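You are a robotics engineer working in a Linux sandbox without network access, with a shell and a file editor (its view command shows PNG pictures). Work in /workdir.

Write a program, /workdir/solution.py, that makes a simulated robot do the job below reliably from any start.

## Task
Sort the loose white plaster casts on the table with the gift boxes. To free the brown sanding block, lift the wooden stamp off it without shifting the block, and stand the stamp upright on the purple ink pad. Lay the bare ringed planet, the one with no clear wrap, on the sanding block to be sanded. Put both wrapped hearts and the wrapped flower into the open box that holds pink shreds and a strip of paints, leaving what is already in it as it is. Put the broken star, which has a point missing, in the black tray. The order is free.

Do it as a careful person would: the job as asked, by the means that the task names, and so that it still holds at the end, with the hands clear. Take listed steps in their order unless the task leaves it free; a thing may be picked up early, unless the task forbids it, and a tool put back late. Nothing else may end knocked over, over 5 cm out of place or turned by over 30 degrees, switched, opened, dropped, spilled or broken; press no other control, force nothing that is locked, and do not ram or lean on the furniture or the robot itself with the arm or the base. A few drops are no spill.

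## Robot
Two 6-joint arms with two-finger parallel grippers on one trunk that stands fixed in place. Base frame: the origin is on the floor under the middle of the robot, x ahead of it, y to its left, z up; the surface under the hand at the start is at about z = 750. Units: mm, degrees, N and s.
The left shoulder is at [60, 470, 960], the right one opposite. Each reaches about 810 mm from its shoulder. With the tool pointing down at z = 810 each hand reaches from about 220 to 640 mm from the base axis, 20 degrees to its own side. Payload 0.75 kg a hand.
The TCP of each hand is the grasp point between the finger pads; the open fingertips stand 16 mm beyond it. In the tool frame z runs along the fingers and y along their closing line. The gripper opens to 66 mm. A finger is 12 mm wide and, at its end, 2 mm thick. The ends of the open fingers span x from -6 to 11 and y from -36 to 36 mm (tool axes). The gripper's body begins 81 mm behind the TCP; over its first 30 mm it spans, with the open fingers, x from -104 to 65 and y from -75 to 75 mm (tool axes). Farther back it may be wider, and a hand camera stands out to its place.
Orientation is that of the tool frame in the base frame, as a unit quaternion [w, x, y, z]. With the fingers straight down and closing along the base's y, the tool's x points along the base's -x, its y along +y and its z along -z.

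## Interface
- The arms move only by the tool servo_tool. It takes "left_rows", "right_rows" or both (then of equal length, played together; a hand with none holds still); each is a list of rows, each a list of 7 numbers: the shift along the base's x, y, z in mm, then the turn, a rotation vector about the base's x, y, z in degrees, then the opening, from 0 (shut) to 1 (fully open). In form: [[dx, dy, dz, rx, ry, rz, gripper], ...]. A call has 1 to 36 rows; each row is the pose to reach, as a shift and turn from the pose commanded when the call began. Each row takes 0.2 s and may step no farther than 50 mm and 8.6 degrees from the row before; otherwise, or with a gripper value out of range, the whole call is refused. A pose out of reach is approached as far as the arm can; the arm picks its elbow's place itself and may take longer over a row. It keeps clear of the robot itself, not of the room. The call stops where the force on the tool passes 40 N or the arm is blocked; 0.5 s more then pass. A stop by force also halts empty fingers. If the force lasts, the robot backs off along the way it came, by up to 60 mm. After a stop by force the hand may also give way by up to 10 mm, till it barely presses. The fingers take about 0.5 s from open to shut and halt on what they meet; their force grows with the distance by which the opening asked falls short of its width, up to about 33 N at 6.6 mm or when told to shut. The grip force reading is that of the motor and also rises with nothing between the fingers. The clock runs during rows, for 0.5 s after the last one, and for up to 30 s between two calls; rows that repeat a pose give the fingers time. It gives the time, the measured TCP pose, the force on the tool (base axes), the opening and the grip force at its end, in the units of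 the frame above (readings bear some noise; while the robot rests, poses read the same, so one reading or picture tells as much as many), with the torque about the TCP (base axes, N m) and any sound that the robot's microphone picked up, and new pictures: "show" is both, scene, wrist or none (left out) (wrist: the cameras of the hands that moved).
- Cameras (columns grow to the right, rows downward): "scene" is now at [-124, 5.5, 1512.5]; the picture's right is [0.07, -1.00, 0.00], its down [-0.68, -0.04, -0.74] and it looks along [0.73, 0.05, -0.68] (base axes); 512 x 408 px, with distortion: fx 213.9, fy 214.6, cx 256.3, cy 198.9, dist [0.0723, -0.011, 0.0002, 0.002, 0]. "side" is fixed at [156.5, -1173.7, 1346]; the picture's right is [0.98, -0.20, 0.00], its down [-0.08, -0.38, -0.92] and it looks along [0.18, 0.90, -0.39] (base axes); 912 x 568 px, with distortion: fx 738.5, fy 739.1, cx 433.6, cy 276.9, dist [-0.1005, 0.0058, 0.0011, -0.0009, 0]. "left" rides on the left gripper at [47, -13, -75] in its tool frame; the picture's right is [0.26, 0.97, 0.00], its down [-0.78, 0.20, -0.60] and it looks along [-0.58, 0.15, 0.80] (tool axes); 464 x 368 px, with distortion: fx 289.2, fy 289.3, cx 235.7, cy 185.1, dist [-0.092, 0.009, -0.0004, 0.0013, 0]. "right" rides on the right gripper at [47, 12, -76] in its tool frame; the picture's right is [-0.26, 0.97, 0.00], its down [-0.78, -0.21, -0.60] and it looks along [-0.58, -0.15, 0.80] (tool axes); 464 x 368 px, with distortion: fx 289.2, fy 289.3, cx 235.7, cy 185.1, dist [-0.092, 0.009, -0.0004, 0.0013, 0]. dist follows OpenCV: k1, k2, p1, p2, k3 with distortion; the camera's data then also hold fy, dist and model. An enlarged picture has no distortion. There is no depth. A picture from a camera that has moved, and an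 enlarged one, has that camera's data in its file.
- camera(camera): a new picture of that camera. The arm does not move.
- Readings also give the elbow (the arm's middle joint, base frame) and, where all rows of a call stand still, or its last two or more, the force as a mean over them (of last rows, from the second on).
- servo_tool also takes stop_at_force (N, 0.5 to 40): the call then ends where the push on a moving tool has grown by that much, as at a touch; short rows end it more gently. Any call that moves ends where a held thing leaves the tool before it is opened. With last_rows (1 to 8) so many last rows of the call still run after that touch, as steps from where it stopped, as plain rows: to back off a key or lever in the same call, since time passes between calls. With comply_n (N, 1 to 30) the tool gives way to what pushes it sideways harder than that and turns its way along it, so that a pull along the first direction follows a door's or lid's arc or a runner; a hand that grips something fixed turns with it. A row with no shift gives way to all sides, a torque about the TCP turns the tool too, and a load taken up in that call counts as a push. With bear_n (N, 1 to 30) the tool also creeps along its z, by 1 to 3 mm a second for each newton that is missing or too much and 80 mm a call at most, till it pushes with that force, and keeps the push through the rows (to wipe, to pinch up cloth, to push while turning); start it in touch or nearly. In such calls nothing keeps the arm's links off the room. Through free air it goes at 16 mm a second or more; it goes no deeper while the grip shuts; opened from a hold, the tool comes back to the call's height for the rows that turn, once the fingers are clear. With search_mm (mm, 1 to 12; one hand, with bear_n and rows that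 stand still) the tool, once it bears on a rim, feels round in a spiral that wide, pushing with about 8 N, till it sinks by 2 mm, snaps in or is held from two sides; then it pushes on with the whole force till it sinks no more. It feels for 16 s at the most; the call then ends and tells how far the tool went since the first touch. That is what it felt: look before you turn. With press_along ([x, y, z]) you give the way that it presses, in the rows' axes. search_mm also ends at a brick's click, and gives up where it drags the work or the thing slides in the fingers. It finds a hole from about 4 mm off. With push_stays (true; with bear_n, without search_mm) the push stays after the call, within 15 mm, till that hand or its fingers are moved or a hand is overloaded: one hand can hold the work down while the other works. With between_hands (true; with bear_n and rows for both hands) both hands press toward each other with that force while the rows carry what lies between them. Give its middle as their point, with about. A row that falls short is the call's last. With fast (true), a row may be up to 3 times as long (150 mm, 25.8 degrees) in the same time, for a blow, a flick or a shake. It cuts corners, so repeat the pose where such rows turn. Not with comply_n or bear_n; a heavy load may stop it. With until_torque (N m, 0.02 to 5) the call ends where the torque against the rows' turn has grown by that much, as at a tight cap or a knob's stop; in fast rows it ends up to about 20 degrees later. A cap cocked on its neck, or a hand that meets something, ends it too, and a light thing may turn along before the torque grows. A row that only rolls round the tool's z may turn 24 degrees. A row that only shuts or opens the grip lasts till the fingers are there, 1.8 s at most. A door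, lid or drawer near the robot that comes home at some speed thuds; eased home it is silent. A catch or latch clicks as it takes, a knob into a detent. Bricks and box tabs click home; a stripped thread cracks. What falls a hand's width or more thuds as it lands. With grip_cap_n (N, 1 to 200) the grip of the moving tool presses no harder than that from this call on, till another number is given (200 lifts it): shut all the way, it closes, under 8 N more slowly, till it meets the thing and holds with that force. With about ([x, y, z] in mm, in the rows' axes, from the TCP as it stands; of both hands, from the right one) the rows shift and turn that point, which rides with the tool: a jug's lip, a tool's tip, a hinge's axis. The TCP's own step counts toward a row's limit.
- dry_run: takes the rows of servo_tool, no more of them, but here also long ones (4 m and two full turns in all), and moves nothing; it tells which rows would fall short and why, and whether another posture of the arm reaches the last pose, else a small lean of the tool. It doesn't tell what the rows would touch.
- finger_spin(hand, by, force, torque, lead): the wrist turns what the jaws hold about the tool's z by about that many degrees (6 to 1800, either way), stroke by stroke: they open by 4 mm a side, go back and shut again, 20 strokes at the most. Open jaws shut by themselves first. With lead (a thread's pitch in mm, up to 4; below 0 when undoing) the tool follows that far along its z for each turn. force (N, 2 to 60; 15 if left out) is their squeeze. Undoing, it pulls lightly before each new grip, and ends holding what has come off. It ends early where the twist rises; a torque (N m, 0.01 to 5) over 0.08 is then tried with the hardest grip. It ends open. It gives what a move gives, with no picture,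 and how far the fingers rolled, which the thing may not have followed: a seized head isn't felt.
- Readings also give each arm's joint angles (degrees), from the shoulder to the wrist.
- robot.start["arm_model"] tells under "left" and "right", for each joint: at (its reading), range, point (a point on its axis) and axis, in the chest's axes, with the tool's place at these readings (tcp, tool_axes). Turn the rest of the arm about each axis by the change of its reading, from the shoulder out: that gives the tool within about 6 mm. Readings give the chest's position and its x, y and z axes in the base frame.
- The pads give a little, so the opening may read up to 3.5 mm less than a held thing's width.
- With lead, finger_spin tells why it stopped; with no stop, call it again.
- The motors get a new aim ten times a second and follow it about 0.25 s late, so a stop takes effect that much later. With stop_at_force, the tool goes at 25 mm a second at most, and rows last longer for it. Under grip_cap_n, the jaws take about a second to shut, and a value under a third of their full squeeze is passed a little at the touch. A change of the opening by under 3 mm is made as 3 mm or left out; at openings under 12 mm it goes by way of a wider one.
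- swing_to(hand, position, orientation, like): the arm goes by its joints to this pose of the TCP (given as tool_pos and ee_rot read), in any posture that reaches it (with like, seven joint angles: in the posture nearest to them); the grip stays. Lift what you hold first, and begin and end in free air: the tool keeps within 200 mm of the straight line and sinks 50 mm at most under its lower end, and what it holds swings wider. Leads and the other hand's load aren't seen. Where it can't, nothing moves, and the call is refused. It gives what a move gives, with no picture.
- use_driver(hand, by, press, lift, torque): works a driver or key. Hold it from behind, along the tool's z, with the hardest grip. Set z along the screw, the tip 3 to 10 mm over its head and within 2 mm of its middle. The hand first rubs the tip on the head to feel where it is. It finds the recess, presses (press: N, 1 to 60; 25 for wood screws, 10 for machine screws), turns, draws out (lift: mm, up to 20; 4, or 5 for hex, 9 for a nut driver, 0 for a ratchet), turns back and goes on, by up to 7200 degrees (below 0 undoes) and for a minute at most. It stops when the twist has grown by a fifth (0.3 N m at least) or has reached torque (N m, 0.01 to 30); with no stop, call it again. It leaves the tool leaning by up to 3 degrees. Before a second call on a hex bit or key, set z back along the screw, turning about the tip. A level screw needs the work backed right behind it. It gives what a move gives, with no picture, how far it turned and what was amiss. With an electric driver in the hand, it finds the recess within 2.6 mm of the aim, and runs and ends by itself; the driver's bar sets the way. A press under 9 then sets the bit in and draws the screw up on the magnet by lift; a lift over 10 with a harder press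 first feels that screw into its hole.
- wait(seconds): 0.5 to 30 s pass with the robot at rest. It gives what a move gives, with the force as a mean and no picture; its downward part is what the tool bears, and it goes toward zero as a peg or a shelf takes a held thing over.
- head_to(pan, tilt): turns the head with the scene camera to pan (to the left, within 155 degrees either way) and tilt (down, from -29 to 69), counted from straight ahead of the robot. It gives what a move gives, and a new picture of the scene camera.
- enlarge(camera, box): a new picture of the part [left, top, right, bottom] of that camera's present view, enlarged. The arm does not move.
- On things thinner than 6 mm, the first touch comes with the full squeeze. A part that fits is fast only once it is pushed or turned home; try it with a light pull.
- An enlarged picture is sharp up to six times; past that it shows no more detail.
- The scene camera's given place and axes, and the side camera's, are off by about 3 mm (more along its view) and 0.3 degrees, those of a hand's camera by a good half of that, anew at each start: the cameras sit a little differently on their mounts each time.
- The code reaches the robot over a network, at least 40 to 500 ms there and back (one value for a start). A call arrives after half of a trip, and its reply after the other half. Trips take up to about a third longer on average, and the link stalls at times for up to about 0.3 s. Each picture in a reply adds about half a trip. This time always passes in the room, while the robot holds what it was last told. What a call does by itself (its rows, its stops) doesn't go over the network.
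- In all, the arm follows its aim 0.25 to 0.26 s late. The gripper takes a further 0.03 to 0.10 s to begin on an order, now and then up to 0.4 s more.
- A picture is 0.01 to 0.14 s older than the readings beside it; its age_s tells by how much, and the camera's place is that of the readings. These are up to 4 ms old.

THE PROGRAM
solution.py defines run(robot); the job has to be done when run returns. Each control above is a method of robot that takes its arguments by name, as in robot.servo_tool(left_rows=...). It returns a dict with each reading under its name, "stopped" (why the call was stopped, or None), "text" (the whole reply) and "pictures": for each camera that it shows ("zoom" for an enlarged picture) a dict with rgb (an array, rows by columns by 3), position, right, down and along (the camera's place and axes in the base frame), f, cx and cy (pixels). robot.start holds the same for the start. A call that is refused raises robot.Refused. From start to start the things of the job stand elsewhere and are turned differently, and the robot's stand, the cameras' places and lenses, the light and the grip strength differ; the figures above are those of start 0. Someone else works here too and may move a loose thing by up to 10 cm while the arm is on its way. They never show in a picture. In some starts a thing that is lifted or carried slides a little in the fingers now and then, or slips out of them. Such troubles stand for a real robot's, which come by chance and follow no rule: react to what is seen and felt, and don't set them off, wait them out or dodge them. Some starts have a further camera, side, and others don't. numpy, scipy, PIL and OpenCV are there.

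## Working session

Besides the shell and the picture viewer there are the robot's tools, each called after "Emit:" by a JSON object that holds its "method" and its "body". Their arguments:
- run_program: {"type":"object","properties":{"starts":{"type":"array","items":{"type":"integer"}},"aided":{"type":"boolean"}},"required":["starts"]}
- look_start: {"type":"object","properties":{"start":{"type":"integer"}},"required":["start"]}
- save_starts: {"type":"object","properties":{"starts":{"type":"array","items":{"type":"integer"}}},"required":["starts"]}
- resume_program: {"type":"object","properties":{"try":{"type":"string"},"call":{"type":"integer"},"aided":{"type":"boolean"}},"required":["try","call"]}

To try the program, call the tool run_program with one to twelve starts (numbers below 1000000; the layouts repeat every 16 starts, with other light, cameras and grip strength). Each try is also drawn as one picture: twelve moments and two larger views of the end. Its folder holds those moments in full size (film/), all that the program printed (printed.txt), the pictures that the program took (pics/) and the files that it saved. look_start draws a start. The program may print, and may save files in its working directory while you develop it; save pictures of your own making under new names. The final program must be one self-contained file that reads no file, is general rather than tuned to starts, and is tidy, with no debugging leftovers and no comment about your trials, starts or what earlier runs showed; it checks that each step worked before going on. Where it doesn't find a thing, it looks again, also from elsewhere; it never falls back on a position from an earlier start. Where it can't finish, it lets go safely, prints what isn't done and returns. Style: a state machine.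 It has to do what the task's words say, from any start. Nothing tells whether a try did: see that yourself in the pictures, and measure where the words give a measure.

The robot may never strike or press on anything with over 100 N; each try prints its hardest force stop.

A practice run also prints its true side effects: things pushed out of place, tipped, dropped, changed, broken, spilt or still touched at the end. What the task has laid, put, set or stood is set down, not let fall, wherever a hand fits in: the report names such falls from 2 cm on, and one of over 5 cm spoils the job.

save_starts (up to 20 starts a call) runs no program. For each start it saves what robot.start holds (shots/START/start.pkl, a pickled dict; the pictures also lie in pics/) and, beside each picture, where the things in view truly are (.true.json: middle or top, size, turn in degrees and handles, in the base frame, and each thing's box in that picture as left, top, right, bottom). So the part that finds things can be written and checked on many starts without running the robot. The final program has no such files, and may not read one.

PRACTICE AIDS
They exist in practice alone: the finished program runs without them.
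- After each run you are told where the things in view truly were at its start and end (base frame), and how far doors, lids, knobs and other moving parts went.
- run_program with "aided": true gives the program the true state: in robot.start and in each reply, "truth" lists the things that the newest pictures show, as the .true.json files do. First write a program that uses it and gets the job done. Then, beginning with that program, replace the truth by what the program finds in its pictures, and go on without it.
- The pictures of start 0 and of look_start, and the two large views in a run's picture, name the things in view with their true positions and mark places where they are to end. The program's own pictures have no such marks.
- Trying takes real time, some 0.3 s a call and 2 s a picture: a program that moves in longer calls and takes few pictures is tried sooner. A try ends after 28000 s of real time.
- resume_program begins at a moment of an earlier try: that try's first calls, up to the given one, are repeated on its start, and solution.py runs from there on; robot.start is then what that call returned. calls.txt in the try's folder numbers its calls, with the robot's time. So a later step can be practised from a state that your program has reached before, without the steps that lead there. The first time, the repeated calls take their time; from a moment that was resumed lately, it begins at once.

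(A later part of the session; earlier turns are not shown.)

```bash
cd /workdir; ls; ls runs | tail -20; wc -l src/*.py solution.py
```

```text
V13.pkl
an1.py
an2.py
an3.py
an4.py
an5.py
an6.py
build.py
cal.pkl
dbg.py
debug.txt
dev.py
devlib.py
exp1.py
exp2.py
exp3.py
exp4.py
m1.py
m2.py
m3.py
mont.py
pics
reg0.py
runs
shots
solution.py
src
start0
sub.py
t1.py
t10.py
t11.py
t12.py
t13.py
t14.py
t15.py
t16.py
t17.py
t18.py
t19.py
t2.py
t20.py
t21.py
t22.py
t23.py
t24.py
t25.py
t26.py
t27.py
t3.py
t4.py
t5.py
t6.py
t7.py
t8.py
t9.py
tab.py
tr.py
v
x1.py
x2.py
x3.py
x4.py
x5.py
008_start2
008_start3
009_start0
009_start1
009_start2
009_start3
010_start4
010_start5
010_start6
010_start7
011_start5
012_start5
013_start5
014_start5
015_start5
015_start7
016_start10
016_start11
016_start8
016_start9
   159 src/a_base.py
    51 src/b_kin.py
    80 src/c_survey.py
   160 src/d_things.py
   223 src/e_find.py
   264 src/f_arm.py
   289 src/g_plan.py
   315 src/h_job.py
    86 src/z_debug.py
  1639 solution.py
  3266 total
```

```bash
cd /workdir; cat src/a_base.py src/b_kin.py src/c_survey.py src/d_things.py
```

```text
"""Sorts plaster casts on a table with two soft, roughly calibrated arms.

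The head camera maps the table and finds the things by their outlines. Each
hand learns where it truly is by matching its own pictures to that map. Every
grasp and carry is planned against a model of the hand and of what stands
around it. A state machine (class Job) runs the steps and checks each of them.

Units are mm and degrees, in the robot's base frame unless noted.
"""
import contextlib
import itertools
from dataclasses import dataclass, field, replace

import cv2
import numpy as np
from scipy.spatial.transform import Rotation

TABLE_Z = 750.0
UP = np.array([0.0, 0.0, 1.0])


# --------------------------------------------------------------------------
# Geometry
# --------------------------------------------------------------------------

def turn_about(axis, degrees):
    """Rotation matrices about the x (0), y (1) or z (2) axis."""
    angle = np.radians(degrees)
    i, j = (axis + 1) % 3, (axis + 2) % 3
    out = np.zeros(np.shape(angle) + (3, 3))
    out[..., axis, axis] = 1.0
    out[..., i, i] = out[..., j, j] = np.cos(angle)
    out[..., j, i] = np.sin(angle)
    out[..., i, j] = -np.sin(angle)
    return out


def from_vector(degrees):
    return Rotation.from_rotvec(degrees, degrees=True).as_matrix()


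def to_vector(matrix):
    return Rotation.from_matrix(matrix).as_rotvec(degrees=True)


def wrap(degrees, period=360.0):
    return (degrees + period / 2) % period - period / 2


def unit(vectors):
    return vectors / (np.linalg.norm(vectors, axis=-1, keepdims=True) + 1e-9)


@dataclass(frozen=True)
class Pose:
    """A place and an orientation (its columns are the frame's axes)."""
    at: np.ndarray
    axes: np.ndarray

    @staticmethod
    def level(x, y, z, yaw):
        return Pose(np.array([x, y, z], float), turn_about(2, yaw))

    @property
    def yaw(self):
        return float(np.degrees(np.arctan2(self.axes[1, 0], self.axes[0, 0])))

    def __matmul__(self, other):
        return Pose(self.at + self.axes @ other.at, self.axes @ other.axes)

    def inverse(self):
        return Pose(-self.axes.T @ self.at, self.axes.T)

    def to_base(self, points):
        return np.asarray(points, float) @ self.axes.T + self.at

    def to_local(self, points):
        return (np.asarray(points, float) - self.at) @ self.axes

    def shifted(self, shift):
        return Pose(self.at + shift, self.axes)

    def nudged(self, step):
        """Shifted by step[:3] and turned by the rotation vector step[3:]."""
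        return Pose(self.at + step[:3], from_vector(step[3:]) @ self.axes)

    def step_to(self, other):
        return np.r_[other.at - self.at, to_vector(other.axes @ self.axes.T)]

    def line_to(self, other, mm=10.0, degrees=4.0):
        """Evenly spaced poses up to the other one, without this one."""
        step = self.step_to(other)
        count = int(np.ceil(max(np.linalg.norm(step[:3]) / mm, np.linalg.norm(step[3:]) / degrees, 1)))
        return [self.nudged(step * k / count) for k in range(1, count + 1)]


@dataclass(frozen=True)
class View:
    """A picture with its camera; the pose's axes are right, down and along."""
    rgb: np.ndarray
    pose: Pose
    focal: np.ndarray
    centre: np.ndarray
    dist: np.ndarray

    @staticmethod
    def of(picture):
        axes = np.stack([picture["right"], picture["down"], picture["along"]], axis=1)
        return View(picture["rgb"],
                    Pose(np.array(picture["position"], float), Rotation.from_matrix(axes).as_matrix()),
                    np.array([picture["f"], picture.get("fy", picture["f"])]),
                    np.array([picture["cx"], picture["cy"]]),
                    np.array(picture.get("dist", np.zeros(5)), float))

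    def project(self, points):
        """Pixels of points; those far outside the field of view get -9999."""
        local = self.pose.to_local(points)
        depth = np.maximum(local[..., 2], 1e-3)
        x, y = local[..., 0] / depth, local[..., 1] / depth
        r2 = x * x + y * y
        k1, k2, p1, p2 = self.dist[:4]
        scale = 1 + k1 * r2 + k2 * r2 * r2
        bent = np.stack([x * scale + 2 * p1 * x * y + p2 * (r2 + 2 * x * x),
                         y * scale + p1 * (r2 + 2 * y * y) + 2 * p2 * x * y], axis=-1)
        return np.where(r2[..., None] < 2.5, bent * self.focal + self.centre, -9999.0)

    def shows(self, pixels, border=2):
        height, width = self.rgb.shape[:2]
        return ((pixels >= border) & (pixels < [width - border, height - border])).all(axis=-1)

    def on_plane(self, pixels, z):
        """Where the rays through the pixels meet the level plane at height z."""
        matrix = np.array([[self.focal[0], 0, self.centre[0]], [0, self.focal[1], self.centre[1]], [0, 0, 1]])
        flat = cv2.undistortPoints(np.asarray(pixels, float).reshape(-1, 1, 2), matrix, self.dist)[:, 0]
        rays = np.c_[flat, np.ones(len(flat))] @ self.pose.axes.T
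        points = self.pose.at + rays * ((z - self.pose.at[2]) / rays[:, 2:])
        return points.reshape(np.shape(pixels)[:-1] + (3,))


def sample(image, pixels):
    """The image's values at an array of pixels, interpolated."""
    flat = np.asarray(pixels, np.float32).reshape(-1, 2)
    grid = np.pad(flat, ((0, -len(flat) % 512), (0, 0))).reshape(-1, 512, 2)
    values = cv2.remap(image, grid, None, cv2.INTER_LINEAR, borderMode=cv2.BORDER_REPLICATE)
    return values.reshape((-1,) + image.shape[2:])[:len(flat)].reshape(np.shape(pixels)[:-1] + image.shape[2:])


def blur(image, sigma):
    return cv2.GaussianBlur(image, (0, 0), sigma)


def disc(radius):
    return cv2.getStructuringElement(cv2.MORPH_ELLIPSE, (2 * radius + 1, 2 * radius + 1))


class Trouble(Exception):
    """A step didn't go as planned; the job looks again and tries anew."""


# --------------------------------------------------------------------------
# Arm kinematics: waist, shoulder, elbow, forearm roll, wrist pitch, hand spin
# --------------------------------------------------------------------------

UPPER_ARM, ELBOW_BEND, FOREARM, WRIST_TO_TCP = 305.85, 11.22, 300.0, 200.0
SHOULDERS = {"left": np.array([60.0, 470.0, 960.0]), "right": np.array([60.0, -470.0, 960.0])}
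JOINT_LOW = np.array([-175.0, -104.0, 2.0, -175.0, -105.0, -175.0])
JOINT_HIGH = np.array([175.0, 70.0, 178.0, 175.0, 126.0, 175.0])
WRIST_TO_TOOL = turn_about(1, 90.0)


def chain(side, joints):
    """Elbow, wrist, TCP and tool axes for an array of joint angles."""
    q = np.asarray(joints, float)
    waist = turn_about(2, q[..., 0])
    elbow = SHOULDERS[side] + (waist @ turn_about(1, q[..., 1] + ELBOW_BEND))[..., 2] * UPPER_ARM
    forearm = waist @ turn_about(1, q[..., 1] + q[..., 2] - 90.0)
    wrist = elbow + forearm[..., 0] * FOREARM
    axes = forearm @ turn_about(0, q[..., 3]) @ turn_about(1, q[..., 4]) @ turn_about(0, q[..., 5]) @ WRIST_TO_TOOL
    return elbow, wrist, wrist + axes[..., 2] * WRIST_TO_TCP, axes


def forward(side, joints):
    return Pose(*chain(side, joints)[2:])


def inverse(side, at, axes):
    """Joint angles (elbow up, wrist bent down) for arrays of poses; NaN beyond reach."""
    wrist = at - axes[..., 2] * WRIST_TO_TCP - SHOULDERS[side]
    waist = np.degrees(np.arctan2(wrist[..., 1], wrist[..., 0]))
    out, height = np.hypot(wrist[..., 0], wrist[..., 1]), wrist[..., 2]
    span = np.hypot(out, height)
    cosine = (UPPER_ARM ** 2 + span ** 2 - FOREARM ** 2) / (2 * UPPER_ARM * span)
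    rise = np.arctan2(height, out) + np.arccos(np.where(np.abs(cosine) < 1, cosine, np.nan))
    slope = np.degrees(np.arctan2(height - UPPER_ARM * np.sin(rise), out - UPPER_ARM * np.cos(rise)))
    shoulder = 90.0 - np.degrees(rise) - ELBOW_BEND
    rest = np.swapaxes(turn_about(2, waist) @ turn_about(1, -slope), -1, -2) @ axes @ WRIST_TO_TOOL.T
    return np.stack([waist, shoulder, 90.0 - slope - shoulder,
                     np.degrees(np.arctan2(rest[..., 1, 0], -rest[..., 2, 0])),
                     np.degrees(np.arccos(np.clip(rest[..., 0, 0], -1, 1))),
                     np.degrees(np.arctan2(rest[..., 0, 1], rest[..., 0, 2]))], axis=-1)


def hand_axes(yaw, lean=0.0):
    """Tool axes: fingers down, leaned about their closing line, then turned.

    At yaw 0 the fingers close along y and a positive lean tips the hand toward the robot.
    """
    return turn_about(2, yaw) @ turn_about(1, 180.0 - lean)


# --------------------------------------------------------------------------
# The head camera's survey of the table
# --------------------------------------------------------------------------

HEAD_TILT = 55.0
SURVEY_FOCAL = 1100.0
WOOD = np.array([78.0, 55.0, 42.0])
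WORK_AREA = (np.array([200.0, -700.0]), np.array([700.0, 700.0]))


def stitch(tiles, low, high):
    """One picture, without distortion, of a part of the table, from enlarged tiles."""
    frame = View(None, tiles[0].pose, np.full(2, SURVEY_FOCAL), np.zeros(2), np.zeros(5))
    corners = frame.project(list(itertools.product(*zip([*low, TABLE_Z], [*high, TABLE_Z + 120]))))
    centre = -np.floor(corners.min(axis=0))
    width, height = (corners.max(axis=0) + centre).astype(int)
    total, weight = np.zeros((height, width, 3), np.float32), np.zeros((height, width, 1), np.float32)
    for tile in tiles:
        scale = SURVEY_FOCAL / tile.focal
        matrix = np.c_[np.diag(scale), centre - scale * tile.centre]
        inner = np.pad(np.ones(np.subtract(tile.rgb.shape[:2], 4), np.uint8), 2)
        share = cv2.warpAffine(cv2.distanceTransform(inner, cv2.DIST_L1, 3), matrix, (width, height))[..., None] ** 2
        total += share * cv2.warpAffine(tile.rgb, matrix, (width, height), flags=cv2.INTER_CUBIC)
        weight += share
    picture = np.where(weight > 0, total / np.maximum(weight, 1e-9), np.nan)
    return replace(frame, rgb=balanced(picture), centre=centre)


def balanced(rgb):
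    """The picture with its colours scaled so that the table's wood has its usual colour."""
    red, green, blue = np.moveaxis(np.log(rgb + 2), -1, 0)
    wood = (np.abs(red - green - 0.38) < 0.14) & (np.abs(green - blue - 0.25) < 0.25) & (red > 3.6)
    return np.float32(rgb * (WOOD - 2) / np.median(rgb[wood], axis=0) if wood.any() else rgb)


def survey(robot, low, high):
    """A sharp view of the table between two corners; what it doesn't cover is NaN."""
    head = View.of(robot.camera(camera="scene")["pictures"]["scene"])
    size = np.array(head.rgb.shape[1::-1])
    half = size / 2 * head.focal / SURVEY_FOCAL
    xs, ys = np.meshgrid(np.linspace(low[0], high[0], 5), np.linspace(low[1], high[1], 9))
    pixels = np.clip(head.project(np.stack([xs, ys, np.full(xs.shape, TABLE_Z)], axis=-1)), 0, size).reshape(-1, 2)
    first, last = pixels.min(axis=0), pixels.max(axis=0)
    counts = np.ceil((last - first) / (1.9 * half)).astype(int)
    tiles = []
    for index in itertools.product(*map(range, counts)):
        middle = np.clip((first + last) / 2 + (index - (counts - 1) / 2) * 1.9 * half, half, size - half)
        box = np.round(np.r_[middle - half, middle + half]).astype(int).tolist()
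        tiles.append(View.of(robot.enlarge(camera="scene", box=box)["pictures"]["zoom"]))
    return stitch(tiles, low, high)


@dataclass(frozen=True)
class Chart:
    """A view redrawn on a level plane, one pixel a millimetre; rows run along x."""
    rgb: np.ndarray
    seen: np.ndarray
    corner: np.ndarray
    eye: np.ndarray

    @staticmethod
    def of(view, low, high, z):
        corner = np.array([*np.floor(low), z], float)
        rows, columns = np.mgrid[:int(high[0] - low[0]), :int(high[1] - low[1])]
        pixels = view.project(corner + np.stack([rows, columns, 0 * rows], axis=-1))
        rgb = sample(view.rgb.astype(np.float32), pixels)
        seen = view.shows(pixels) & np.isfinite(rgb).all(axis=-1)
        return Chart(np.where(seen[..., None], rgb, np.float32(0)), seen, corner, view.pose.at)

    def pixels(self, points):
        """Column and row at which points of any height appear."""
        rays = np.asarray(points, float) - self.eye
        flat = self.eye + rays * ((self.corner[2] - self.eye[2]) / rays[..., 2:])
        return (flat - self.corner)[..., 1::-1]

    def points(self, pixels, z):
        """The points at height z that appear at these columns and rows."""
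        pixels = np.asarray(pixels, float)
        rays = self.corner + np.stack([pixels[..., 1], pixels[..., 0], 0 * pixels[..., 0]], axis=-1) - self.eye
        return self.eye + rays * ((z - self.eye[2]) / rays[..., 2:])
# --------------------------------------------------------------------------
# What the things look like and how they can be held
# --------------------------------------------------------------------------

def ring(radius, count=36):
    """A closed outline; the radius is a number or a function of the angle in radians."""
    angles = np.linspace(0, 2 * np.pi, count, endpoint=False)
    return np.stack([np.cos(angles), np.sin(angles)], axis=1) * np.c_[radius(angles) if callable(radius) else radius]


def oblong(length, width, corner=2.0):
    arc = ring(corner, 16) @ turn_about(2, 11.25)[:2, :2].T
    return arc + np.sign(arc) * [length / 2 - corner, width / 2 - corner]


def mirrored(half):
    return np.array(half + [(-x, y) for x, y in reversed(half) if x], float)


def layers(outline, profile):
    """Level slices through a body, from an outline and its (height, scale) profile."""
    heights, scales = np.transpose(profile)
    levels = np.linspace(heights[0], heights[-1], int(np.ceil((heights[-1] - heights[0]) / 2)) + 1)
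    return [np.c_[outline * np.interp(z, heights, scales), np.full(len(outline), z)] for z in levels]


@dataclass(frozen=True)
class Solid:
    """A box whose upright edges are rounded."""
    pose: Pose
    half: np.ndarray
    rounding: float = 0.0

    @staticmethod
    def upright(frame, x, y, half_x, half_y, rounding, bottom, top):
        return Solid(frame @ Pose.level(x, y, (bottom + top) / 2, 0), np.array([half_x, half_y, (top - bottom) / 2]), rounding)

    def distance(self, points):
        """From the points to the surface; below zero inside."""
        beyond = np.abs(self.pose.to_local(points)) - self.half + [self.rounding, self.rounding, 0]
        x, y, z = np.moveaxis(beyond, -1, 0)
        flat = np.hypot(np.maximum(x, 0), np.maximum(y, 0)) + np.minimum(np.maximum(x, y), 0) - self.rounding
        return np.hypot(np.maximum(flat, 0), np.maximum(z, 0)) + np.minimum(np.maximum(flat, z), 0)

    def outlines(self):
        outline = oblong(*2 * self.half[:2], max(self.rounding, 0.1))
        return [self.pose.to_base(points) for points in layers(outline, [(-self.half[2], 1.0), (self.half[2], 1.0)])]


@dataclass(frozen=True)
class Grip:
    """A way to hold a thing, in its own frame."""
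    at: tuple           # the point midway between the two contacts
    across: float       # direction of the closing line
    width: float
    opening: float
    depth: float = 12.0  # where along the tool's z the pads touch
    cost: float = 0.0

    def hand(self, flip, lean):
        """The hand's pose; at any lean its fingertips come equally low."""
        axes = hand_axes(self.across - 90 + flip, lean)
        rise = 6 * abs(axes[2, 0]) - (17 - self.depth) * (1 + axes[2, 2])
        return Pose(self.at + rise * UP - axes @ [2.5, 0, self.depth], axes)


@dataclass(frozen=True, eq=False)
class Kind:
    name: str
    colour: str         # the key of its picture in Colours
    slices: list        # the part of it that shows in that colour
    period: float       # the turn after which it looks the same
    core: float         # radius of a disc that its colour about fills
    solids: list        # x, y, half length, half width, rounding, bottom, top
    grips: list = field(default_factory=list)
    forks: list = field(default_factory=list)   # places of the parted fingers from which they can push it along

    @property
    def height(self):
        return max(solid[-1] for solid in self.solids)


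WRAPPED = [(1, 1.0), (12, 1.0), (16, 0.86), (19, 0.6)]
HEART = Kind("heart", "plaster",
             layers(mirrored([(0, -28.5), (6, -23), (19, -10), (27, -1), (30.5, 6), (31, 12), (29, 19), (24, 24.5),
                              (17, 27), (9, 26), (0, 22.5)]), WRAPPED), 360, 20,
             [(15, 11, 17, 17, 17, 0, 20), (-15, 11, 17, 17, 17, 0, 20), (0, -1, 20, 20, 20, 0, 20),
              (0, -20, 8, 8, 8, 0, 18)],
             [Grip((7 * side, 3, 5), 90 - side * (46 + off), 55, 66, cost=abs(off) / 2) for side in (-1, 1) for off in (-7, 0, 7)])
FLOWER = Kind("flower", "plaster", layers(ring(lambda a: 27.4 + 1.7 * np.cos(6 * a), 72), WRAPPED), 60, 20,
              [(0, 0, 29, 29, 29, 0, 20)], [Grip((0, 0, 5), across, 53, 66) for across in (30, 90, 150)])
STAR = Kind("broken star", "plaster",
            layers(np.array([(0, -15.7), (22.3, -26.5), (19.3, -2), (36.5, 15), (28, 17.5), (16.7, 13.5), (6.3, 19),
                             (-3.7, 15), (-14.2, 18.7), (-25.7, 15.5), (-37, 16), (-19.7, -2), (-22.7, -26.5)]),
                   [(2, 1.0), (10, 1.0), (15, 0.84), (18, 0.6)]), 360, 20,
            [(0, -3, 21, 22, 3, 0, 18), (0, 12, 36, 7, 5, 0, 16)],
            [Grip((0, -4, 5), 90, 43, 62)])
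PLANET = Kind("planet", "plaster",
              layers(ring(22.7), [(7, 1.0), (13, 1.0), (17, 0.85), (20, 0.6)])
              + layers(ring(1.0) * [38, 11.5], [(7, 1.0), (11, 1.0), (14, 0.85)]), 180, 20,
              [(0, 0, 23, 23, 23, 0, 20), (0, 0, 38, 8, 8, 0, 14)],
              [Grip((0, 0, 5), across, 46, 62) for across in (90, 76, 104)],
              [Grip((0, side * y, 5), across, 54, 66, cost=17 - y + abs(across) / 3)
               for side in (-1, 1) for y in (13, 15, 17) for across in (-6, 0, 6)])
STAMP = Kind("stamp", "smooth tan",
             layers(oblong(59, 29), [(25, 1.0)])
             + layers(ring(1.0), [(26, 7), (42, 5.5), (52, 10.5), (62, 13.5), (70, 12.5), (78, 9.3)]), 180, 10,
             [(0, 0, 30.5, 15.5, 1, 0, 25), (0, 0, 15, 15, 15, 25, 78)],
             [Grip((0, 0, 65), across, 27, 60, -3) for across in range(0, 180, 15)])
BLOCK = Kind("sanding block", "tan", layers(oblong(109, 62, 3), [(31, 1.0)]), 180, 42, [(0, 0, 55, 31, 3, 0, 31)])
PAD = Kind("ink pad", "purple", layers(oblong(87, 55), [(14, 1.0)]), 180, 34, [(0, 0, 47, 32, 2, 0, 14.5)])
SPONGE = Kind("sponge", "green", layers(oblong(94, 66, 6), [(32, 1.0)]), 180, 44, [(0, 0, 47, 33, 5, 0, 32)])
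TRAY = Kind("black tray", "black", layers(oblong(148, 104, 11), [(23, 1.0)]), 180, 55,
            [(0, side * 48, 74, 4, 0, 0, 24) for side in (-1, 1)] + [(side * 70, 0, 4, 52, 0, 0, 24) for side in (-1, 1)])
BOX = Kind("open box", "paints", layers(oblong(108, 222), [(0, 1.0), (55, 1.0)]), 360, 0,
           [(side * 52, 0, 2, 111, 0, 0, 56) for side in (-1, 1)] + [(0, side * 107, 54, 4, 0, 0, 56) for side in (-1, 1)]
           + [(0, 0, 52, 105, 0, 0, 38), (27, 0, 14, 86, 10, 0, 50)])
CASTS = (HEART, FLOWER, STAR, PLANET)
TRAY_FLOOR = 4.0
PAINT_POTS = {"pink": -71.0, "orange": -42.5, "grass": -14.0, "yellow": 14.5, "blue": 72.0}
PAINT_ROW, PAINT_TOP = 26.5, 50.0


def lid_of(box):
    """The open lid with its side flaps and tuck flap, from the pose of the box."""
    lid = box @ Pose(np.array([54.0, 0.0, 55.0]), turn_about(1, 25.0))
    return ([Solid.upright(lid, 0, 0, 2, 108, 0, 0, 108), Solid.upright(box, 97, 0, 4, 108, 0, 150, 203)]
            + [Solid.upright(lid, -18, side * 112, 18, 5, 0, 12, 100) for side in (-1, 1)]
            + [Solid.upright(box, 76, side * 111, 22, 4, 0, 150, 198) for side in (-1, 1)])


def stacks_behind(box):
    """The stacked gift boxes against which the open box stands."""
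    frame = Pose.level(*box.at, 0.0)
    return [Solid.upright(frame, 330, 190, 228, 300, 0, 0, 228), Solid.upright(frame, 330, -230, 225, 125, 0, 0, 172),
            Solid.upright(frame, 200, 422, 122, 58, 0, 168, 228), Solid.upright(frame, 200, 307, 104, 58, 0, 168, 228)]


def before_table(box):
    """The gap between the robot and the table, at whose edge the open box stands."""
    return Solid.upright(Pose.level(*box.at, 0.0), -170, 0, 100, 1000, 0, 0, 2)


@dataclass(frozen=True, eq=False)
class Thing:
    """A thing where it was seen; its frame lies under its middle."""
    kind: Kind
    pose: Pose
    score: float = 1.0

    def outlines(self):
        return [self.pose.to_base(points) for points in self.kind.slices]

    def solids(self):
        return [Solid.upright(self.pose, *solid) for solid in self.kind.solids]

    def covers(self, point, margin=0.0):
        """Whether the point lies over the thing, that far inside its edge."""
        half = np.abs(np.concatenate(self.kind.slices)[:, :2]).max(axis=0)
        return bool((np.abs(self.pose.to_local(point)[:2]) < half - margin).all())
```

```bash
cd /workdir; cat src/e_find.py
```

```text
# --------------------------------------------------------------------------
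# Finding things by colour and outline
# --------------------------------------------------------------------------

def ramp(values, zero, one):
    return np.clip((values - zero) / (one - zero), 0, 1)


def colour_shares(chart):
    """How far each pixel has each colour, from 0 to 1."""
    red, green, blue = np.moveaxis(np.log(blur(chart.rgb, 0.6) + 2), -1, 0)
    warm, yellow = red - green, green - blue
    smooth = ramp(blur(np.minimum(np.abs(green - cv2.medianBlur(green, 5)), 0.05), 1.6), 0.025, 0.015)
    shares = {
        "plaster": ramp(blue, 3.85, 4.95) * ramp(red - blue, 0.55, 0.3),
        "tan": ramp(warm, 0.06, 0.13) * ramp(yellow, 0.17, 0.27) * ramp(blur(green, 1.2), 4.2, 4.55),
        "smooth tan": ramp(warm, 0.06, 0.15) * ramp(yellow - warm, -0.04, 0.04) * ramp(green, 3.5, 3.9) * smooth,
        "bright tan": ramp(warm, 0.06, 0.15) * ramp(yellow, 0.17, 0.27) * ramp(green, 4.2, 4.5) * smooth,
        "purple": ramp(-yellow, 0.15, 0.33) * ramp(warm, 0.03, 0.14) * ramp(green, 4.7, 4.4),
        "green": ramp(-warm, 0.15, 0.35) * ramp(yellow, 0.05, 0.2),
        "black": ramp(red - blue, 0.42, 0.14) * ramp(green, 4.6, 4.1),
        "pink": ramp(warm, 0.55, 0.7) * ramp(-yellow, 0.4, 0.55),
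        "orange": ramp(warm, 0.45, 0.6) * ramp(yellow, 0.7, 0.9) * ramp(red, 4.6, 4.9),
        "grass": ramp(-warm, 0.8, 1.0) * ramp(yellow, 0.2, 0.35),
        "yellow": ramp(warm, 0.3, 0.2) * ramp(yellow, 0.8, 1.1) * ramp(green, 4.6, 4.9),
        "blue": ramp(-yellow, 0.45, 0.6) * ramp(-warm, 0.6, 0.9),
    }
    return {name: (share * chart.seen).astype(np.float32) for name, share in shares.items()}


def silhouette(chart, outlines, shape, offset=0.0, scale=1):
    mask = np.zeros(shape, np.uint8)
    for points in outlines:
        pixels = np.clip((chart.pixels(points) - offset) * scale, -3e4, 3e4)
        cv2.fillPoly(mask, [np.round(pixels * 16).astype(np.int32)], 1, shift=4)
    return mask


class Finder:
    """Looks for things in one chart."""

    def __init__(self, chart, least_shown=0.7):
        self.chart = chart
        self.least_shown = least_shown      # an outline of which a smaller share is in view scores less
        self.shares = colour_shares(chart)
        self.clear = chart.seen.astype(np.float32)
        self.free = self.clear.copy()

    def mask(self, solids):
        outlines = [outline for solid in solids for outline in solid.outlines()]
        return cv2.dilate(silhouette(self.chart, outlines, self.clear.shape), disc(1)) > 0

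    def skip(self, solids):
        """From now on, looks for nothing on these bodies."""
        self.free[self.mask(solids)] = 0

    def hide(self, things):
        """Takes these things, and no others, to hide the edges of what is looked for."""
        self.clear = np.float32(self.chart.seen & ~self.mask(solid for thing in things for solid in thing.solids()))

    def spots(self, colour, radius, least, count):
        """The pixels round which a disc is filled best by the colour."""
        kernel = disc(int(radius)).astype(np.float32)
        share = self.shares[colour] * self.free
        if colour == "plaster":
            share = cv2.morphologyEx(share, cv2.MORPH_OPEN, disc(4))
        fill = cv2.filter2D(share, -1, kernel / kernel.sum())
        fill += 0.2 * blur(fill, radius / 2)
        found = []
        while len(found) < count and fill.max() > least:
            found.append(cv2.minMaxLoc(fill)[3])
            cv2.circle(fill, found[-1], int(2.2 * radius), 0, -1)
        return np.array(found, float).reshape(-1, 2)

    def edge(self, thing):
        """Pixels along the thing's silhouette and the outward directions there."""
        outlines = thing.outlines()
        pixels = self.chart.pixels(np.concatenate(outlines))
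        corner = pixels.min(axis=0) - 3
        mask = silhouette(self.chart, outlines, (np.ptp(pixels, axis=0)[::-1] * 2 + 14).astype(int), corner, 2)
        loops = [loop[:, 0] / 2 + corner for loop in cv2.findContours(mask, cv2.RETR_EXTERNAL, cv2.CHAIN_APPROX_NONE)[0]]
        line = np.concatenate(loops)
        along = unit(np.concatenate([np.roll(loop, -4, axis=0) - np.roll(loop, 4, axis=0) for loop in loops]))
        keep = np.linspace(0, len(line), 90, endpoint=False).astype(int)
        return line[keep], along[keep, ::-1] * [-1, 1]

    def match(self, thing, reach, step):
        """The thing shifted to where its silhouette meets the most contrast."""
        line, outward = self.edge(thing)
        steps = np.arange(-reach, reach + 1e-6, step)
        shifts = np.stack(np.meshgrid(steps, steps), axis=-1).reshape(-1, 1, 2)
        share, depth = self.shares[thing.kind.colour], 1.0 + step / 2
        inside, outside = line - depth * outward + shifts, line + depth * outward + shifts
        known = sample(self.clear, outside)
        contrast = np.tanh(2.5 * (sample(share, inside) - sample(share, outside)))
        scores = (contrast * known).sum(axis=1) / np.maximum(known.sum(axis=1), self.least_shown * len(line))
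        best = np.argmax(scores - 0.002 * np.linalg.norm(shifts[:, 0], axis=1))
        middle = thing.pose.at + UP * thing.kind.slices[len(thing.kind.slices) // 2][0, 2]
        moved = self.chart.points(self.chart.pixels(middle) + shifts[best, 0], middle[2]) - middle
        return Thing(thing.kind, thing.pose.shifted(moved), float(scores[best]))

    def fit(self, thing, reach, swing):
        """The best match within a reach (mm) and a swing (degrees) of the thing."""
        for step, turn in ((2.0, 8.0), (1.0, 3.0), (0.5, 1.0)):
            turns = np.arange(-np.floor(swing / turn), np.floor(swing / turn) + 1) * turn
            thing = max((self.match(replace(thing, pose=thing.pose.nudged([0, 0, 0, 0, 0, by])), reach, step)
                         for by in turns), key=lambda found: found.score)
            reach, swing = 1.5 * step, 0.75 * turn
        return thing

    def fit_at(self, kind, pixel, z, rise, reach):
        """The best match of a kind standing at height z, of which a spot that much higher was seen."""
        x, y, _ = self.chart.points(pixel, z + rise)
        return self.fit(Thing(kind, Pose.level(x, y, z, 0.0)), reach, kind.period / 2)

    def pots(self):
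        """The spots that look like paint pots: their places along the strip, and where they are seen."""
        rise = (self.chart.eye[2] - self.chart.corner[2]) / (self.chart.eye[2] - TABLE_Z - PAINT_TOP)
        return [(along, self.chart.points(pixel, TABLE_Z + PAINT_TOP)[:2])
                for colour, along in PAINT_POTS.items() for pixel in self.spots(colour, round(10.5 * rise), 0.55, 3)]

    def refit_box(self, box):
        """The box shifted to where its paint pots put it; it scores nothing if those that should show don't."""
        expected = {along: box.pose.to_base([PAINT_ROW, along, PAINT_TOP]) for along in PAINT_POTS.values()}
        shifts = [at - expected[along][:2] for along, at in self.pots()]
        shifts = [shift for shift in shifts if np.linalg.norm(shift) < 20]
        if shifts:
            return Thing(BOX, box.pose.shifted([*np.median(shifts, axis=0), 0]))
        shown = sample(cv2.erode(self.clear, disc(14)), self.chart.pixels(list(expected.values())))
        return replace(box, score=float(shown.sum() < 1.5))

    def box(self):
        """The open box, told by the row of paint pots in it."""
        seen, best = self.pots(), []
        for (first, start), (second, end) in itertools.combinations(seen, 2):
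            if first != second:
                way = unit((end - start) * np.sign(second - first))
                row = [(along, at) for along, at in seen if np.linalg.norm(start + way * (along - first) - at) < 5]
                best = max(best, row, key=len)
        if len(best) < 3:
            return None
        way, middle = np.polyfit([along for along, _ in best], np.array([at for _, at in best]), 1)
        pose = Pose.level(*middle, TABLE_Z, np.degrees(np.arctan2(-way[0], way[1])))
        return Thing(BOX, pose.shifted(-PAINT_ROW * pose.axes[:, 0]), len(best) / len(PAINT_POTS))


SURE = 0.55


@dataclass
class Scene:
    """What one survey showed."""
    stacks: list
    things: list

    def all(self, kind):
        return [thing for thing in self.things if thing.kind is kind]

    def one(self, kind):
        return next(iter(self.all(kind)), None)

    def replaced(self, thing, new):
        return Scene(self.stacks, [new if other is thing else other for other in self.things])

    def support(self, point):
        """The thing that a cast or the stamp at this point stands on; None for the table."""
        return next((thing for thing in self.things
                     if thing.kind in (BLOCK, PAD, SPONGE, TRAY) and thing.covers(point)), None)

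    def is_soft(self, point):
        return any(sponge.covers(point) for sponge in self.all(SPONGE))

    def floor(self, point):
        support = self.support(point)
        return TABLE_Z + (0.0 if support is None else TRAY_FLOOR if support.kind is TRAY else support.kind.height)

    def screens(self, z):
        """The things that may hide the edges of one that stands at height z."""
        return [thing for thing in self.things if thing.kind is BOX or thing.kind in (BLOCK, SPONGE) and z == TABLE_Z]

    def solids(self, without=None):
        solids = self.stacks + [solid for thing in self.things if thing is not without for solid in thing.solids()]
        return solids + [solid for box in self.all(BOX) for solid in lid_of(box.pose)]


def best_of(things, least=SURE):
    return max((thing for thing in things if thing.score >= least), key=lambda thing: thing.score, default=None)


def standing_at(finder, scene, kinds, pixel, rise, reach):
    """Matches of the kinds on each support on which they could show at that pixel."""
    for z in {scene.floor(finder.chart.points(pixel, TABLE_Z + height + rise)) for height in (0, 15, 31)}:
        finder.hide(scene.screens(z))
        matches = (finder.fit_at(kind, pixel, z, rise, reach) for kind in kinds)
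        yield from (thing for thing in matches if scene.floor(thing.pose.at) == z)


def read_scene(chart, earlier, wanted, phantoms):
    """The things in a chart, no more of a kind than wanted, or None without the box."""
    finder = Finder(chart)
    box, known = finder.box(), earlier and earlier.one(BOX)
    if known and (box is None or np.linalg.norm(box.pose.at - known.pose.at) < 3):
        box = known
    if box is None:
        return None
    scene = Scene(earlier.stacks if earlier else stacks_behind(box.pose), [box])
    finder.skip(box.solids() + [before_table(box.pose)] + [solid for thing in phantoms for solid in thing.solids()])
    knobs = finder.spots("bright tan", STAMP.core, 0.5, 8)
    finder.skip(scene.stacks + lid_of(box.pose)[:1])
    for kind in (BLOCK, PAD, SPONGE, TRAY):
        fits = [finder.fit_at(kind, pixel, TABLE_Z, kind.height, 20) for pixel in finder.spots(kind.colour, kind.core, 0.3, 4)]
        stayed = [finder.match(thing, 1.5, 0.5) for thing in (earlier.all(kind) if earlier else [])]
        scene.things += filter(None, [best_of(fits + [replace(thing, score=thing.score + 0.08) for thing in stayed], 0.4)])
    scene.things += filter(None, [best_of((stamp for pixel in knobs
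                                           for stamp in standing_at(finder, scene, [STAMP], pixel, 68, 12)), 0.4)])
    casts = [best_of(standing_at(finder, scene, CASTS, pixel, 10, 12))
             for pixel in finder.spots("plaster", 20, 0.65, 22)]
    for cast in sorted(filter(None, casts), key=lambda cast: -cast.score):
        apart = all(np.linalg.norm(cast.pose.at - other.pose.at) > 35 for other in scene.things if other.kind in CASTS)
        on_table = before_table(box.pose).distance([*cast.pose.at[:2], TABLE_Z]) > 30
        if apart and on_table and len(scene.all(cast.kind)) < wanted[cast.kind]:
            scene.things.append(cast)
    return scene
```

```bash
cd /workdir; cat src/f_arm.py
```

```text
# --------------------------------------------------------------------------
# Learning where a hand truly is, from the table's pattern in its pictures
# --------------------------------------------------------------------------

PATCH = 11


def texture(chart):
    """The chart's fine pattern, freed of brightness and contrast."""
    seen = chart.seen.astype(np.float32)
    grey = np.log(chart.rgb.mean(axis=-1).clip(0) + 12)

    def mean(image, sigma):
        return blur(image * seen, sigma) / (blur(seen, sigma) + 1e-6)

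    fine = mean(grey, 0.9) - mean(grey, 5)
    return np.float32(fine / np.sqrt(mean(fine * fine, 6) + 0.015 ** 2) * seen)


class Surface:
    """A level surface as the head camera saw it: the table, or the top of a thing with the given outline."""

    def __init__(self, view, solids, outline=None):
        if outline is None:
            self.chart = Chart.of(view, *WORK_AREA, TABLE_Z + 0.5)
        else:
            self.chart = Chart.of(view, outline.min(axis=0)[:2] - 60, outline.max(axis=0)[:2] + 60, outline[0, 2])
        z, shape = self.chart.corner[2], self.chart.seen.shape
        higher = [points for solid in solids for points in solid.outlines() if points[0, 2] > z + (outline is not None)]
        self.bare = cv2.erode(np.uint8(self.chart.seen & (silhouette(self.chart, higher, shape) == 0)), disc(6))
        if outline is not None:
            self.bare &= silhouette(self.chart, [outline], shape)
        self.texture = texture(self.chart)

    def matches(self, view, reach):
        """Points of the surface, each with the point that seems to lie there in the view, sought within a reach."""
        corner, size = self.chart.corner, np.array(self.bare.shape)
        first = np.clip(view.pose.at[:2] - 260 - corner[:2], 0, size - 100).astype(int)
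        last = np.minimum(first + 520, size)
        chart = Chart.of(view, corner[:2] + first, corner[:2] + last, corner[2])
        window = np.s_[first[0]:last[0], first[1]:last[1]]
        mine, known, wide = texture(chart), self.texture[window], PATCH + reach
        usable = cv2.erode(np.uint8(chart.seen), disc(PATCH + 3)) & self.bare[window]
        for i, j in np.argwhere(usable[wide:-wide:7, wide:-wide:7]) * 7 + wide:
            scores = cv2.matchTemplate(known[i - wide:i + wide + 1, j - wide:j + wide + 1],
                                       mine[i - PATCH:i + PATCH + 1, j - PATCH:j + PATCH + 1], cv2.TM_CCOEFF_NORMED)
            a, b = np.unravel_index(scores.argmax(), scores.shape)
            if scores[a, b] > 0.6 and 0 < min(a, b) and max(a, b) < 2 * reach:
                before, after = scores[[a - 1, a], [b, b - 1]], scores[[a + 1, a], [b, b + 1]]
                peak = np.array([a, b]) - reach + 0.5 * (before - after) / (before + after - 2 * scores[a, b] - 1e-6)
                yield chart.corner + [i + peak[0], j + peak[1], 0], chart.corner + [i, j, 0]


class TableMap:
    """The surfaces by which a hand's camera tells where it is."""

    def __init__(self, view, scene):
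        self.view, solids = replace(view, rgb=blur(view.rgb, 3)), scene.solids()
        tops = [thing.outlines()[-1] for thing in scene.things if thing.kind in (BLOCK, PAD, SPONGE)]
        tops.append(scene.one(BOX).pose.to_base(layers(oblong(24, 166) + [PAINT_ROW, 0], [(PAINT_TOP, 1.0)])[0]))
        self.surfaces = [Surface(view, solids, outline) for outline in [None] + tops]

    def matches(self, view, reach):
        """Points on the surfaces and the pixels at which the view shows them."""
        pairs = np.reshape([pair for surface in self.surfaces for pair in surface.matches(view, reach)], (-1, 2, 3))
        return pairs[:, 0], view.project(pairs[:, 1])

    def colours(self, points):
        return sample(self.view.rgb, self.view.project(points))


class Calibration:
    """A Kalman filter over an arm's joint offsets, the shift of its base and the seat of its camera."""
    START = np.array([2, 1.5, 2, 4, 3, 3, 6, 6, 3, 1.5, 1.5, 1.5, 0.2, 0.2, 0.2])
    DRIFT = np.array([0.1, 0.1, 0.1, 0.3, 0.3, 0.3, 0.4, 0.4, 0.4, 0, 0, 0, 0, 0, 0])

    def __init__(self, side):
        self.side = side
        self.state = np.zeros(15)
        self.spread = np.diag(self.START ** 2)
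        self.gains = []     # for each picture learnt from, what scales its colours to those of the survey
        self.low = 0.0      # how much lower than the pictures say the fingertips were felt to be
        self.random = np.random.default_rng(0)

    def hand(self, joints):
        return forward(self.side, joints + self.state[:6]).shifted(self.state[6:9] - self.low * UP)

    def joints(self, poses):
        """The joint readings at which the hand truly has these poses."""
        at, axes = np.array([pose.at for pose in poses]), np.array([pose.axes for pose in poses])
        return inverse(self.side, at - self.state[6:9] + self.low * UP, axes) - self.state[:6]

    def corrected(self, view, joints, state=None):
        state = self.state if state is None else state
        seat = forward(self.side, joints).inverse() @ view.pose
        return replace(view, pose=forward(self.side, joints + state[:6]).shifted(state[6:9]) @ seat.nudged(state[9:]))

    def learn(self, view, joints, table):
        """Updates the filter from a picture; nothing changes unless enough of the table agrees."""
        spread, state = self.spread + np.diag(self.DRIFT ** 2), self.state

        def change(slopes, misses, noise):
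            slopes = slopes.reshape(-1, 15)
            posterior = np.linalg.inv(np.linalg.inv(spread) + slopes.T @ slopes / noise ** 2)
            return posterior @ slopes.T @ misses.ravel() / noise ** 2, posterior

        for reach in (18, 3) if self.gains else (42, 10, 3):
            guess = self.corrected(view, joints, state)
            points, pixels = table.matches(guess, reach)
            if len(points) < 15:
                return False
            slopes = np.stack([(self.corrected(view, joints, state + step).project(points) - guess.project(points)) / 0.01
                               for step in np.eye(15) * 0.01], axis=-1)
            misses = pixels - guess.project(points) + slopes @ (state - self.state)
            agree, tolerance = np.zeros(len(points), bool), 1.6 + reach / 14
            for _ in range(400 if reach > 8 else 60):
                few = self.random.choice(len(points), 3, replace=False)
                step, _ = change(slopes[few], misses[few], 0.7)
                if step @ np.linalg.solve(spread, step) < 30:
                    agree = max(agree, np.linalg.norm(misses - slopes @ step, axis=1) < tolerance, key=np.sum)
            if agree.sum() < 15:
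                return False
            step, posterior = change(slopes[agree], misses[agree], np.sqrt(agree.sum() / 15))
            state = self.state + step
        if agree.sum() < 25 or agree.mean() < 0.5:
            return False
        self.state, self.spread = state, posterior
        mine = sample(blur(np.nan_to_num(view.rgb), 4), pixels[agree])
        self.gains.append(np.median(np.nan_to_num(table.colours(points[agree])) / (mine + 0.5), axis=0))
        self.last = len(points), agree.sum()  # DEBUG
        return True


# --------------------------------------------------------------------------
# Driving an arm
# --------------------------------------------------------------------------

FULL_OPENING = 66.0
GRIP_FORCE = 20.0
LEAST_WRIST_BEND = 9.0
JOINT_STEP = 7.0
MOST_ROWS = 36
FEEL_STEP = 2.0


def finger_points(gap):
    """Points on the edges of each finger, in the tool frame."""
    points = []
    for z in (17, 11, 4, -4, -13, -24, -37, -50, -62):
        back, front = (np.interp(z, [-55, -50, 17], ends) for ends in ([-19, -25, -3.5], [19, 29, 8.5]))
        points += itertools.product((back, (back + front) / 2, front), gap / 2 + np.array([0, min(2 + 0.42 * (17 - z), 28)]), [z])
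    return np.array([points, np.multiply(points, [1, -1, 1])])


def sag_and_play(side, joints):
    """How far gravity turns each joint from its command, and how far friction lets it trail."""
    elbow, wrist, tcp, _ = chain(side, np.asarray(joints)[..., None, :] + np.r_[np.eye(6), np.zeros((1, 6))])
    heights = (0.92 * elbow + 0.84 * wrist + tcp)[..., 2] / 1000
    sag = np.degrees(heights[..., :6] - heights[..., 6:]) * [0, 1.32, 0.86, 2.58, 0.36, 0]
    return sag, [0.15, 0.4, 0.25, 0.19, 0.26, 0.21] + np.abs(sag) * [0, 0.51, 0.3, 0, 0, 0]


class Arm:
    """Moves one arm along joint paths, leading each joint by what friction and gravity hold it back."""

    def __init__(self, robot, side):
        self.robot, self.side = robot, side
        self.calibration = Calibration(side)
        self.opening = FULL_OPENING
        self.read(robot.start)
        self.command = forward(side, self.joints + sag_and_play(side, self.joints)[0])
        self.free_moves = 0

    def read(self, reply):
        w, x, y, z = reply[self.side + "_ee_rot"]
        at = np.array(reply[self.side + "_tool_pos"], float)
        self.joints = inverse(self.side, at, Rotation.from_quat([x, y, z, w]).as_matrix())
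        self.gap, self.force = reply[self.side + "_finger_gap"], np.array(reply[self.side + "_force"])

    @property
    def pose(self):
        return self.calibration.hand(self.joints)

    def joints_for(self, poses):
        """Joint readings for the poses; NaN where one is beyond reach or the wrist is too straight."""
        joints = self.calibration.joints(poses)
        good = ((joints > JOINT_LOW + 3) & (joints < JOINT_HIGH - 3)).all(axis=1)
        good &= (joints[:, 4] > LEAST_WRIST_BEND) & (joints[:, 2] > 12)
        return np.where(good[:, None], joints, np.nan)

    def servo(self, commands, **options):
        """Commands the poses in turn, in steps that the robot takes, and rests at the last."""
        poses = [pose for a, b in zip([self.command] + commands, commands + commands[-1:]) for pose in a.line_to(b, 48, 8.2)]
        for first in range(0, len(poses), MOST_ROWS):
            part = poses[first:first + MOST_ROWS]
            rows = [[*map(float, self.command.step_to(pose)), self.opening / FULL_OPENING] for pose in part]
            reply = self.robot.servo_tool(**{self.side + "_rows": rows}, **options)
            self.read(reply)
            self.command = part[-1]
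            stopped = reply["stopped"] or ("it fell short" if "short" in reply["text"] else None)
            if stopped:
                self.command, self.free_moves = forward(self.side, self.joints), 0
                raise Trouble(f"the {self.side} arm was stopped: {stopped}")

    def run(self, path, free=True):
        """Goes through the joint readings. A miss in free air corrects the idea of the commanded pose."""
        sags, plays = sag_and_play(self.side, [self.joints, *path])
        lead = np.nan_to_num(inverse(self.side, self.command.at, self.command.axes) - self.joints - sags[0])
        trail, before, aims = np.clip(lead / plays[0], -1, 1), self.joints, []
        for joints, sag, play in zip(path, sags[1:], plays[1:]):
            moves = np.abs(joints - before) > 0.04
            trail, before = np.where(moves, np.sign(joints - before), trail), np.where(moves, joints, before)
            aims.append(joints + sag + trail * play)
        self.servo([forward(self.side, aim) for aim in aims])
        if free:
            self.free_moves += 1
            gain = max(1 / self.free_moves, 0.3)
            self.command = forward(self.side, aims[-1] + gain * np.clip(self.joints - path[-1], -1.5, 1.5))

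    def feel_down(self, lowest):
        """Sinks in small steps till the hand bears on something, then eases off; tells whether it did above that height."""
        idle = 15.0
        for _ in range(14):
            if self.force[2] > max(idle + 5, 11):
                debug_feel(self, lowest, "touch")  # DEBUG
                self.run([self.joints], free=False)
                return True
            if self.pose.at[2] < lowest + FEEL_STEP / 2:
                break
            idle = min(idle, self.force[2])
            debug_feel(self, lowest)  # DEBUG
            self.servo([self.command.shifted(-FEEL_STEP * UP)])
        debug_feel(self, lowest, "none")  # DEBUG
        return False

    def line(self, *poses, mm=8.0):
        """The joint path along straight lines through the poses, with a pause at each corner."""
        corners = [self.pose, *poses]
        stops = [pose for a, b in zip(corners, corners[1:]) for pose in [a, *a.line_to(b, mm)]]
        path = [self.joints]
        for joints in self.calibration.joints(stops[1:]):
            step = np.abs(joints - path[-1]).max()
            if not step < 60:
                raise Trouble(f"the {self.side} arm can't follow a straight line there")
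            path += list(np.linspace(path[-1], joints, int(step / JOINT_STEP) + 2)[1:])
        return np.array(path[1:])

    def set_fingers(self, opening):
        self.opening = float(np.clip(opening, 0, FULL_OPENING))
        try:
            self.servo([self.command], grip_cap_n=GRIP_FORCE)
        except Trouble:     # a stop halts the fingers, too
            self.servo([self.command], grip_cap_n=GRIP_FORCE)

    def look(self, table):
        """The hand camera's view without the fingers, after learning from it where the hand is."""
        view = View.of(self.robot.camera(camera=self.side)["pictures"][self.side])
        rgb = np.float32(view.rgb)
        for finger in finger_points(self.gap):
            pixels = view.project(forward(self.side, self.joints).to_base(finger))
            cv2.fillConvexPoly(rgb, cv2.convexHull(np.int32(pixels[pixels[:, 0] > -9999])), (np.nan,) * 3)
        self.calibration.learn(replace(view, rgb=rgb), self.joints, table)
        gain = np.median(self.calibration.gains or [1.0], axis=0)
        return self.calibration.corrected(replace(view, rgb=rgb * gain), self.joints)
```

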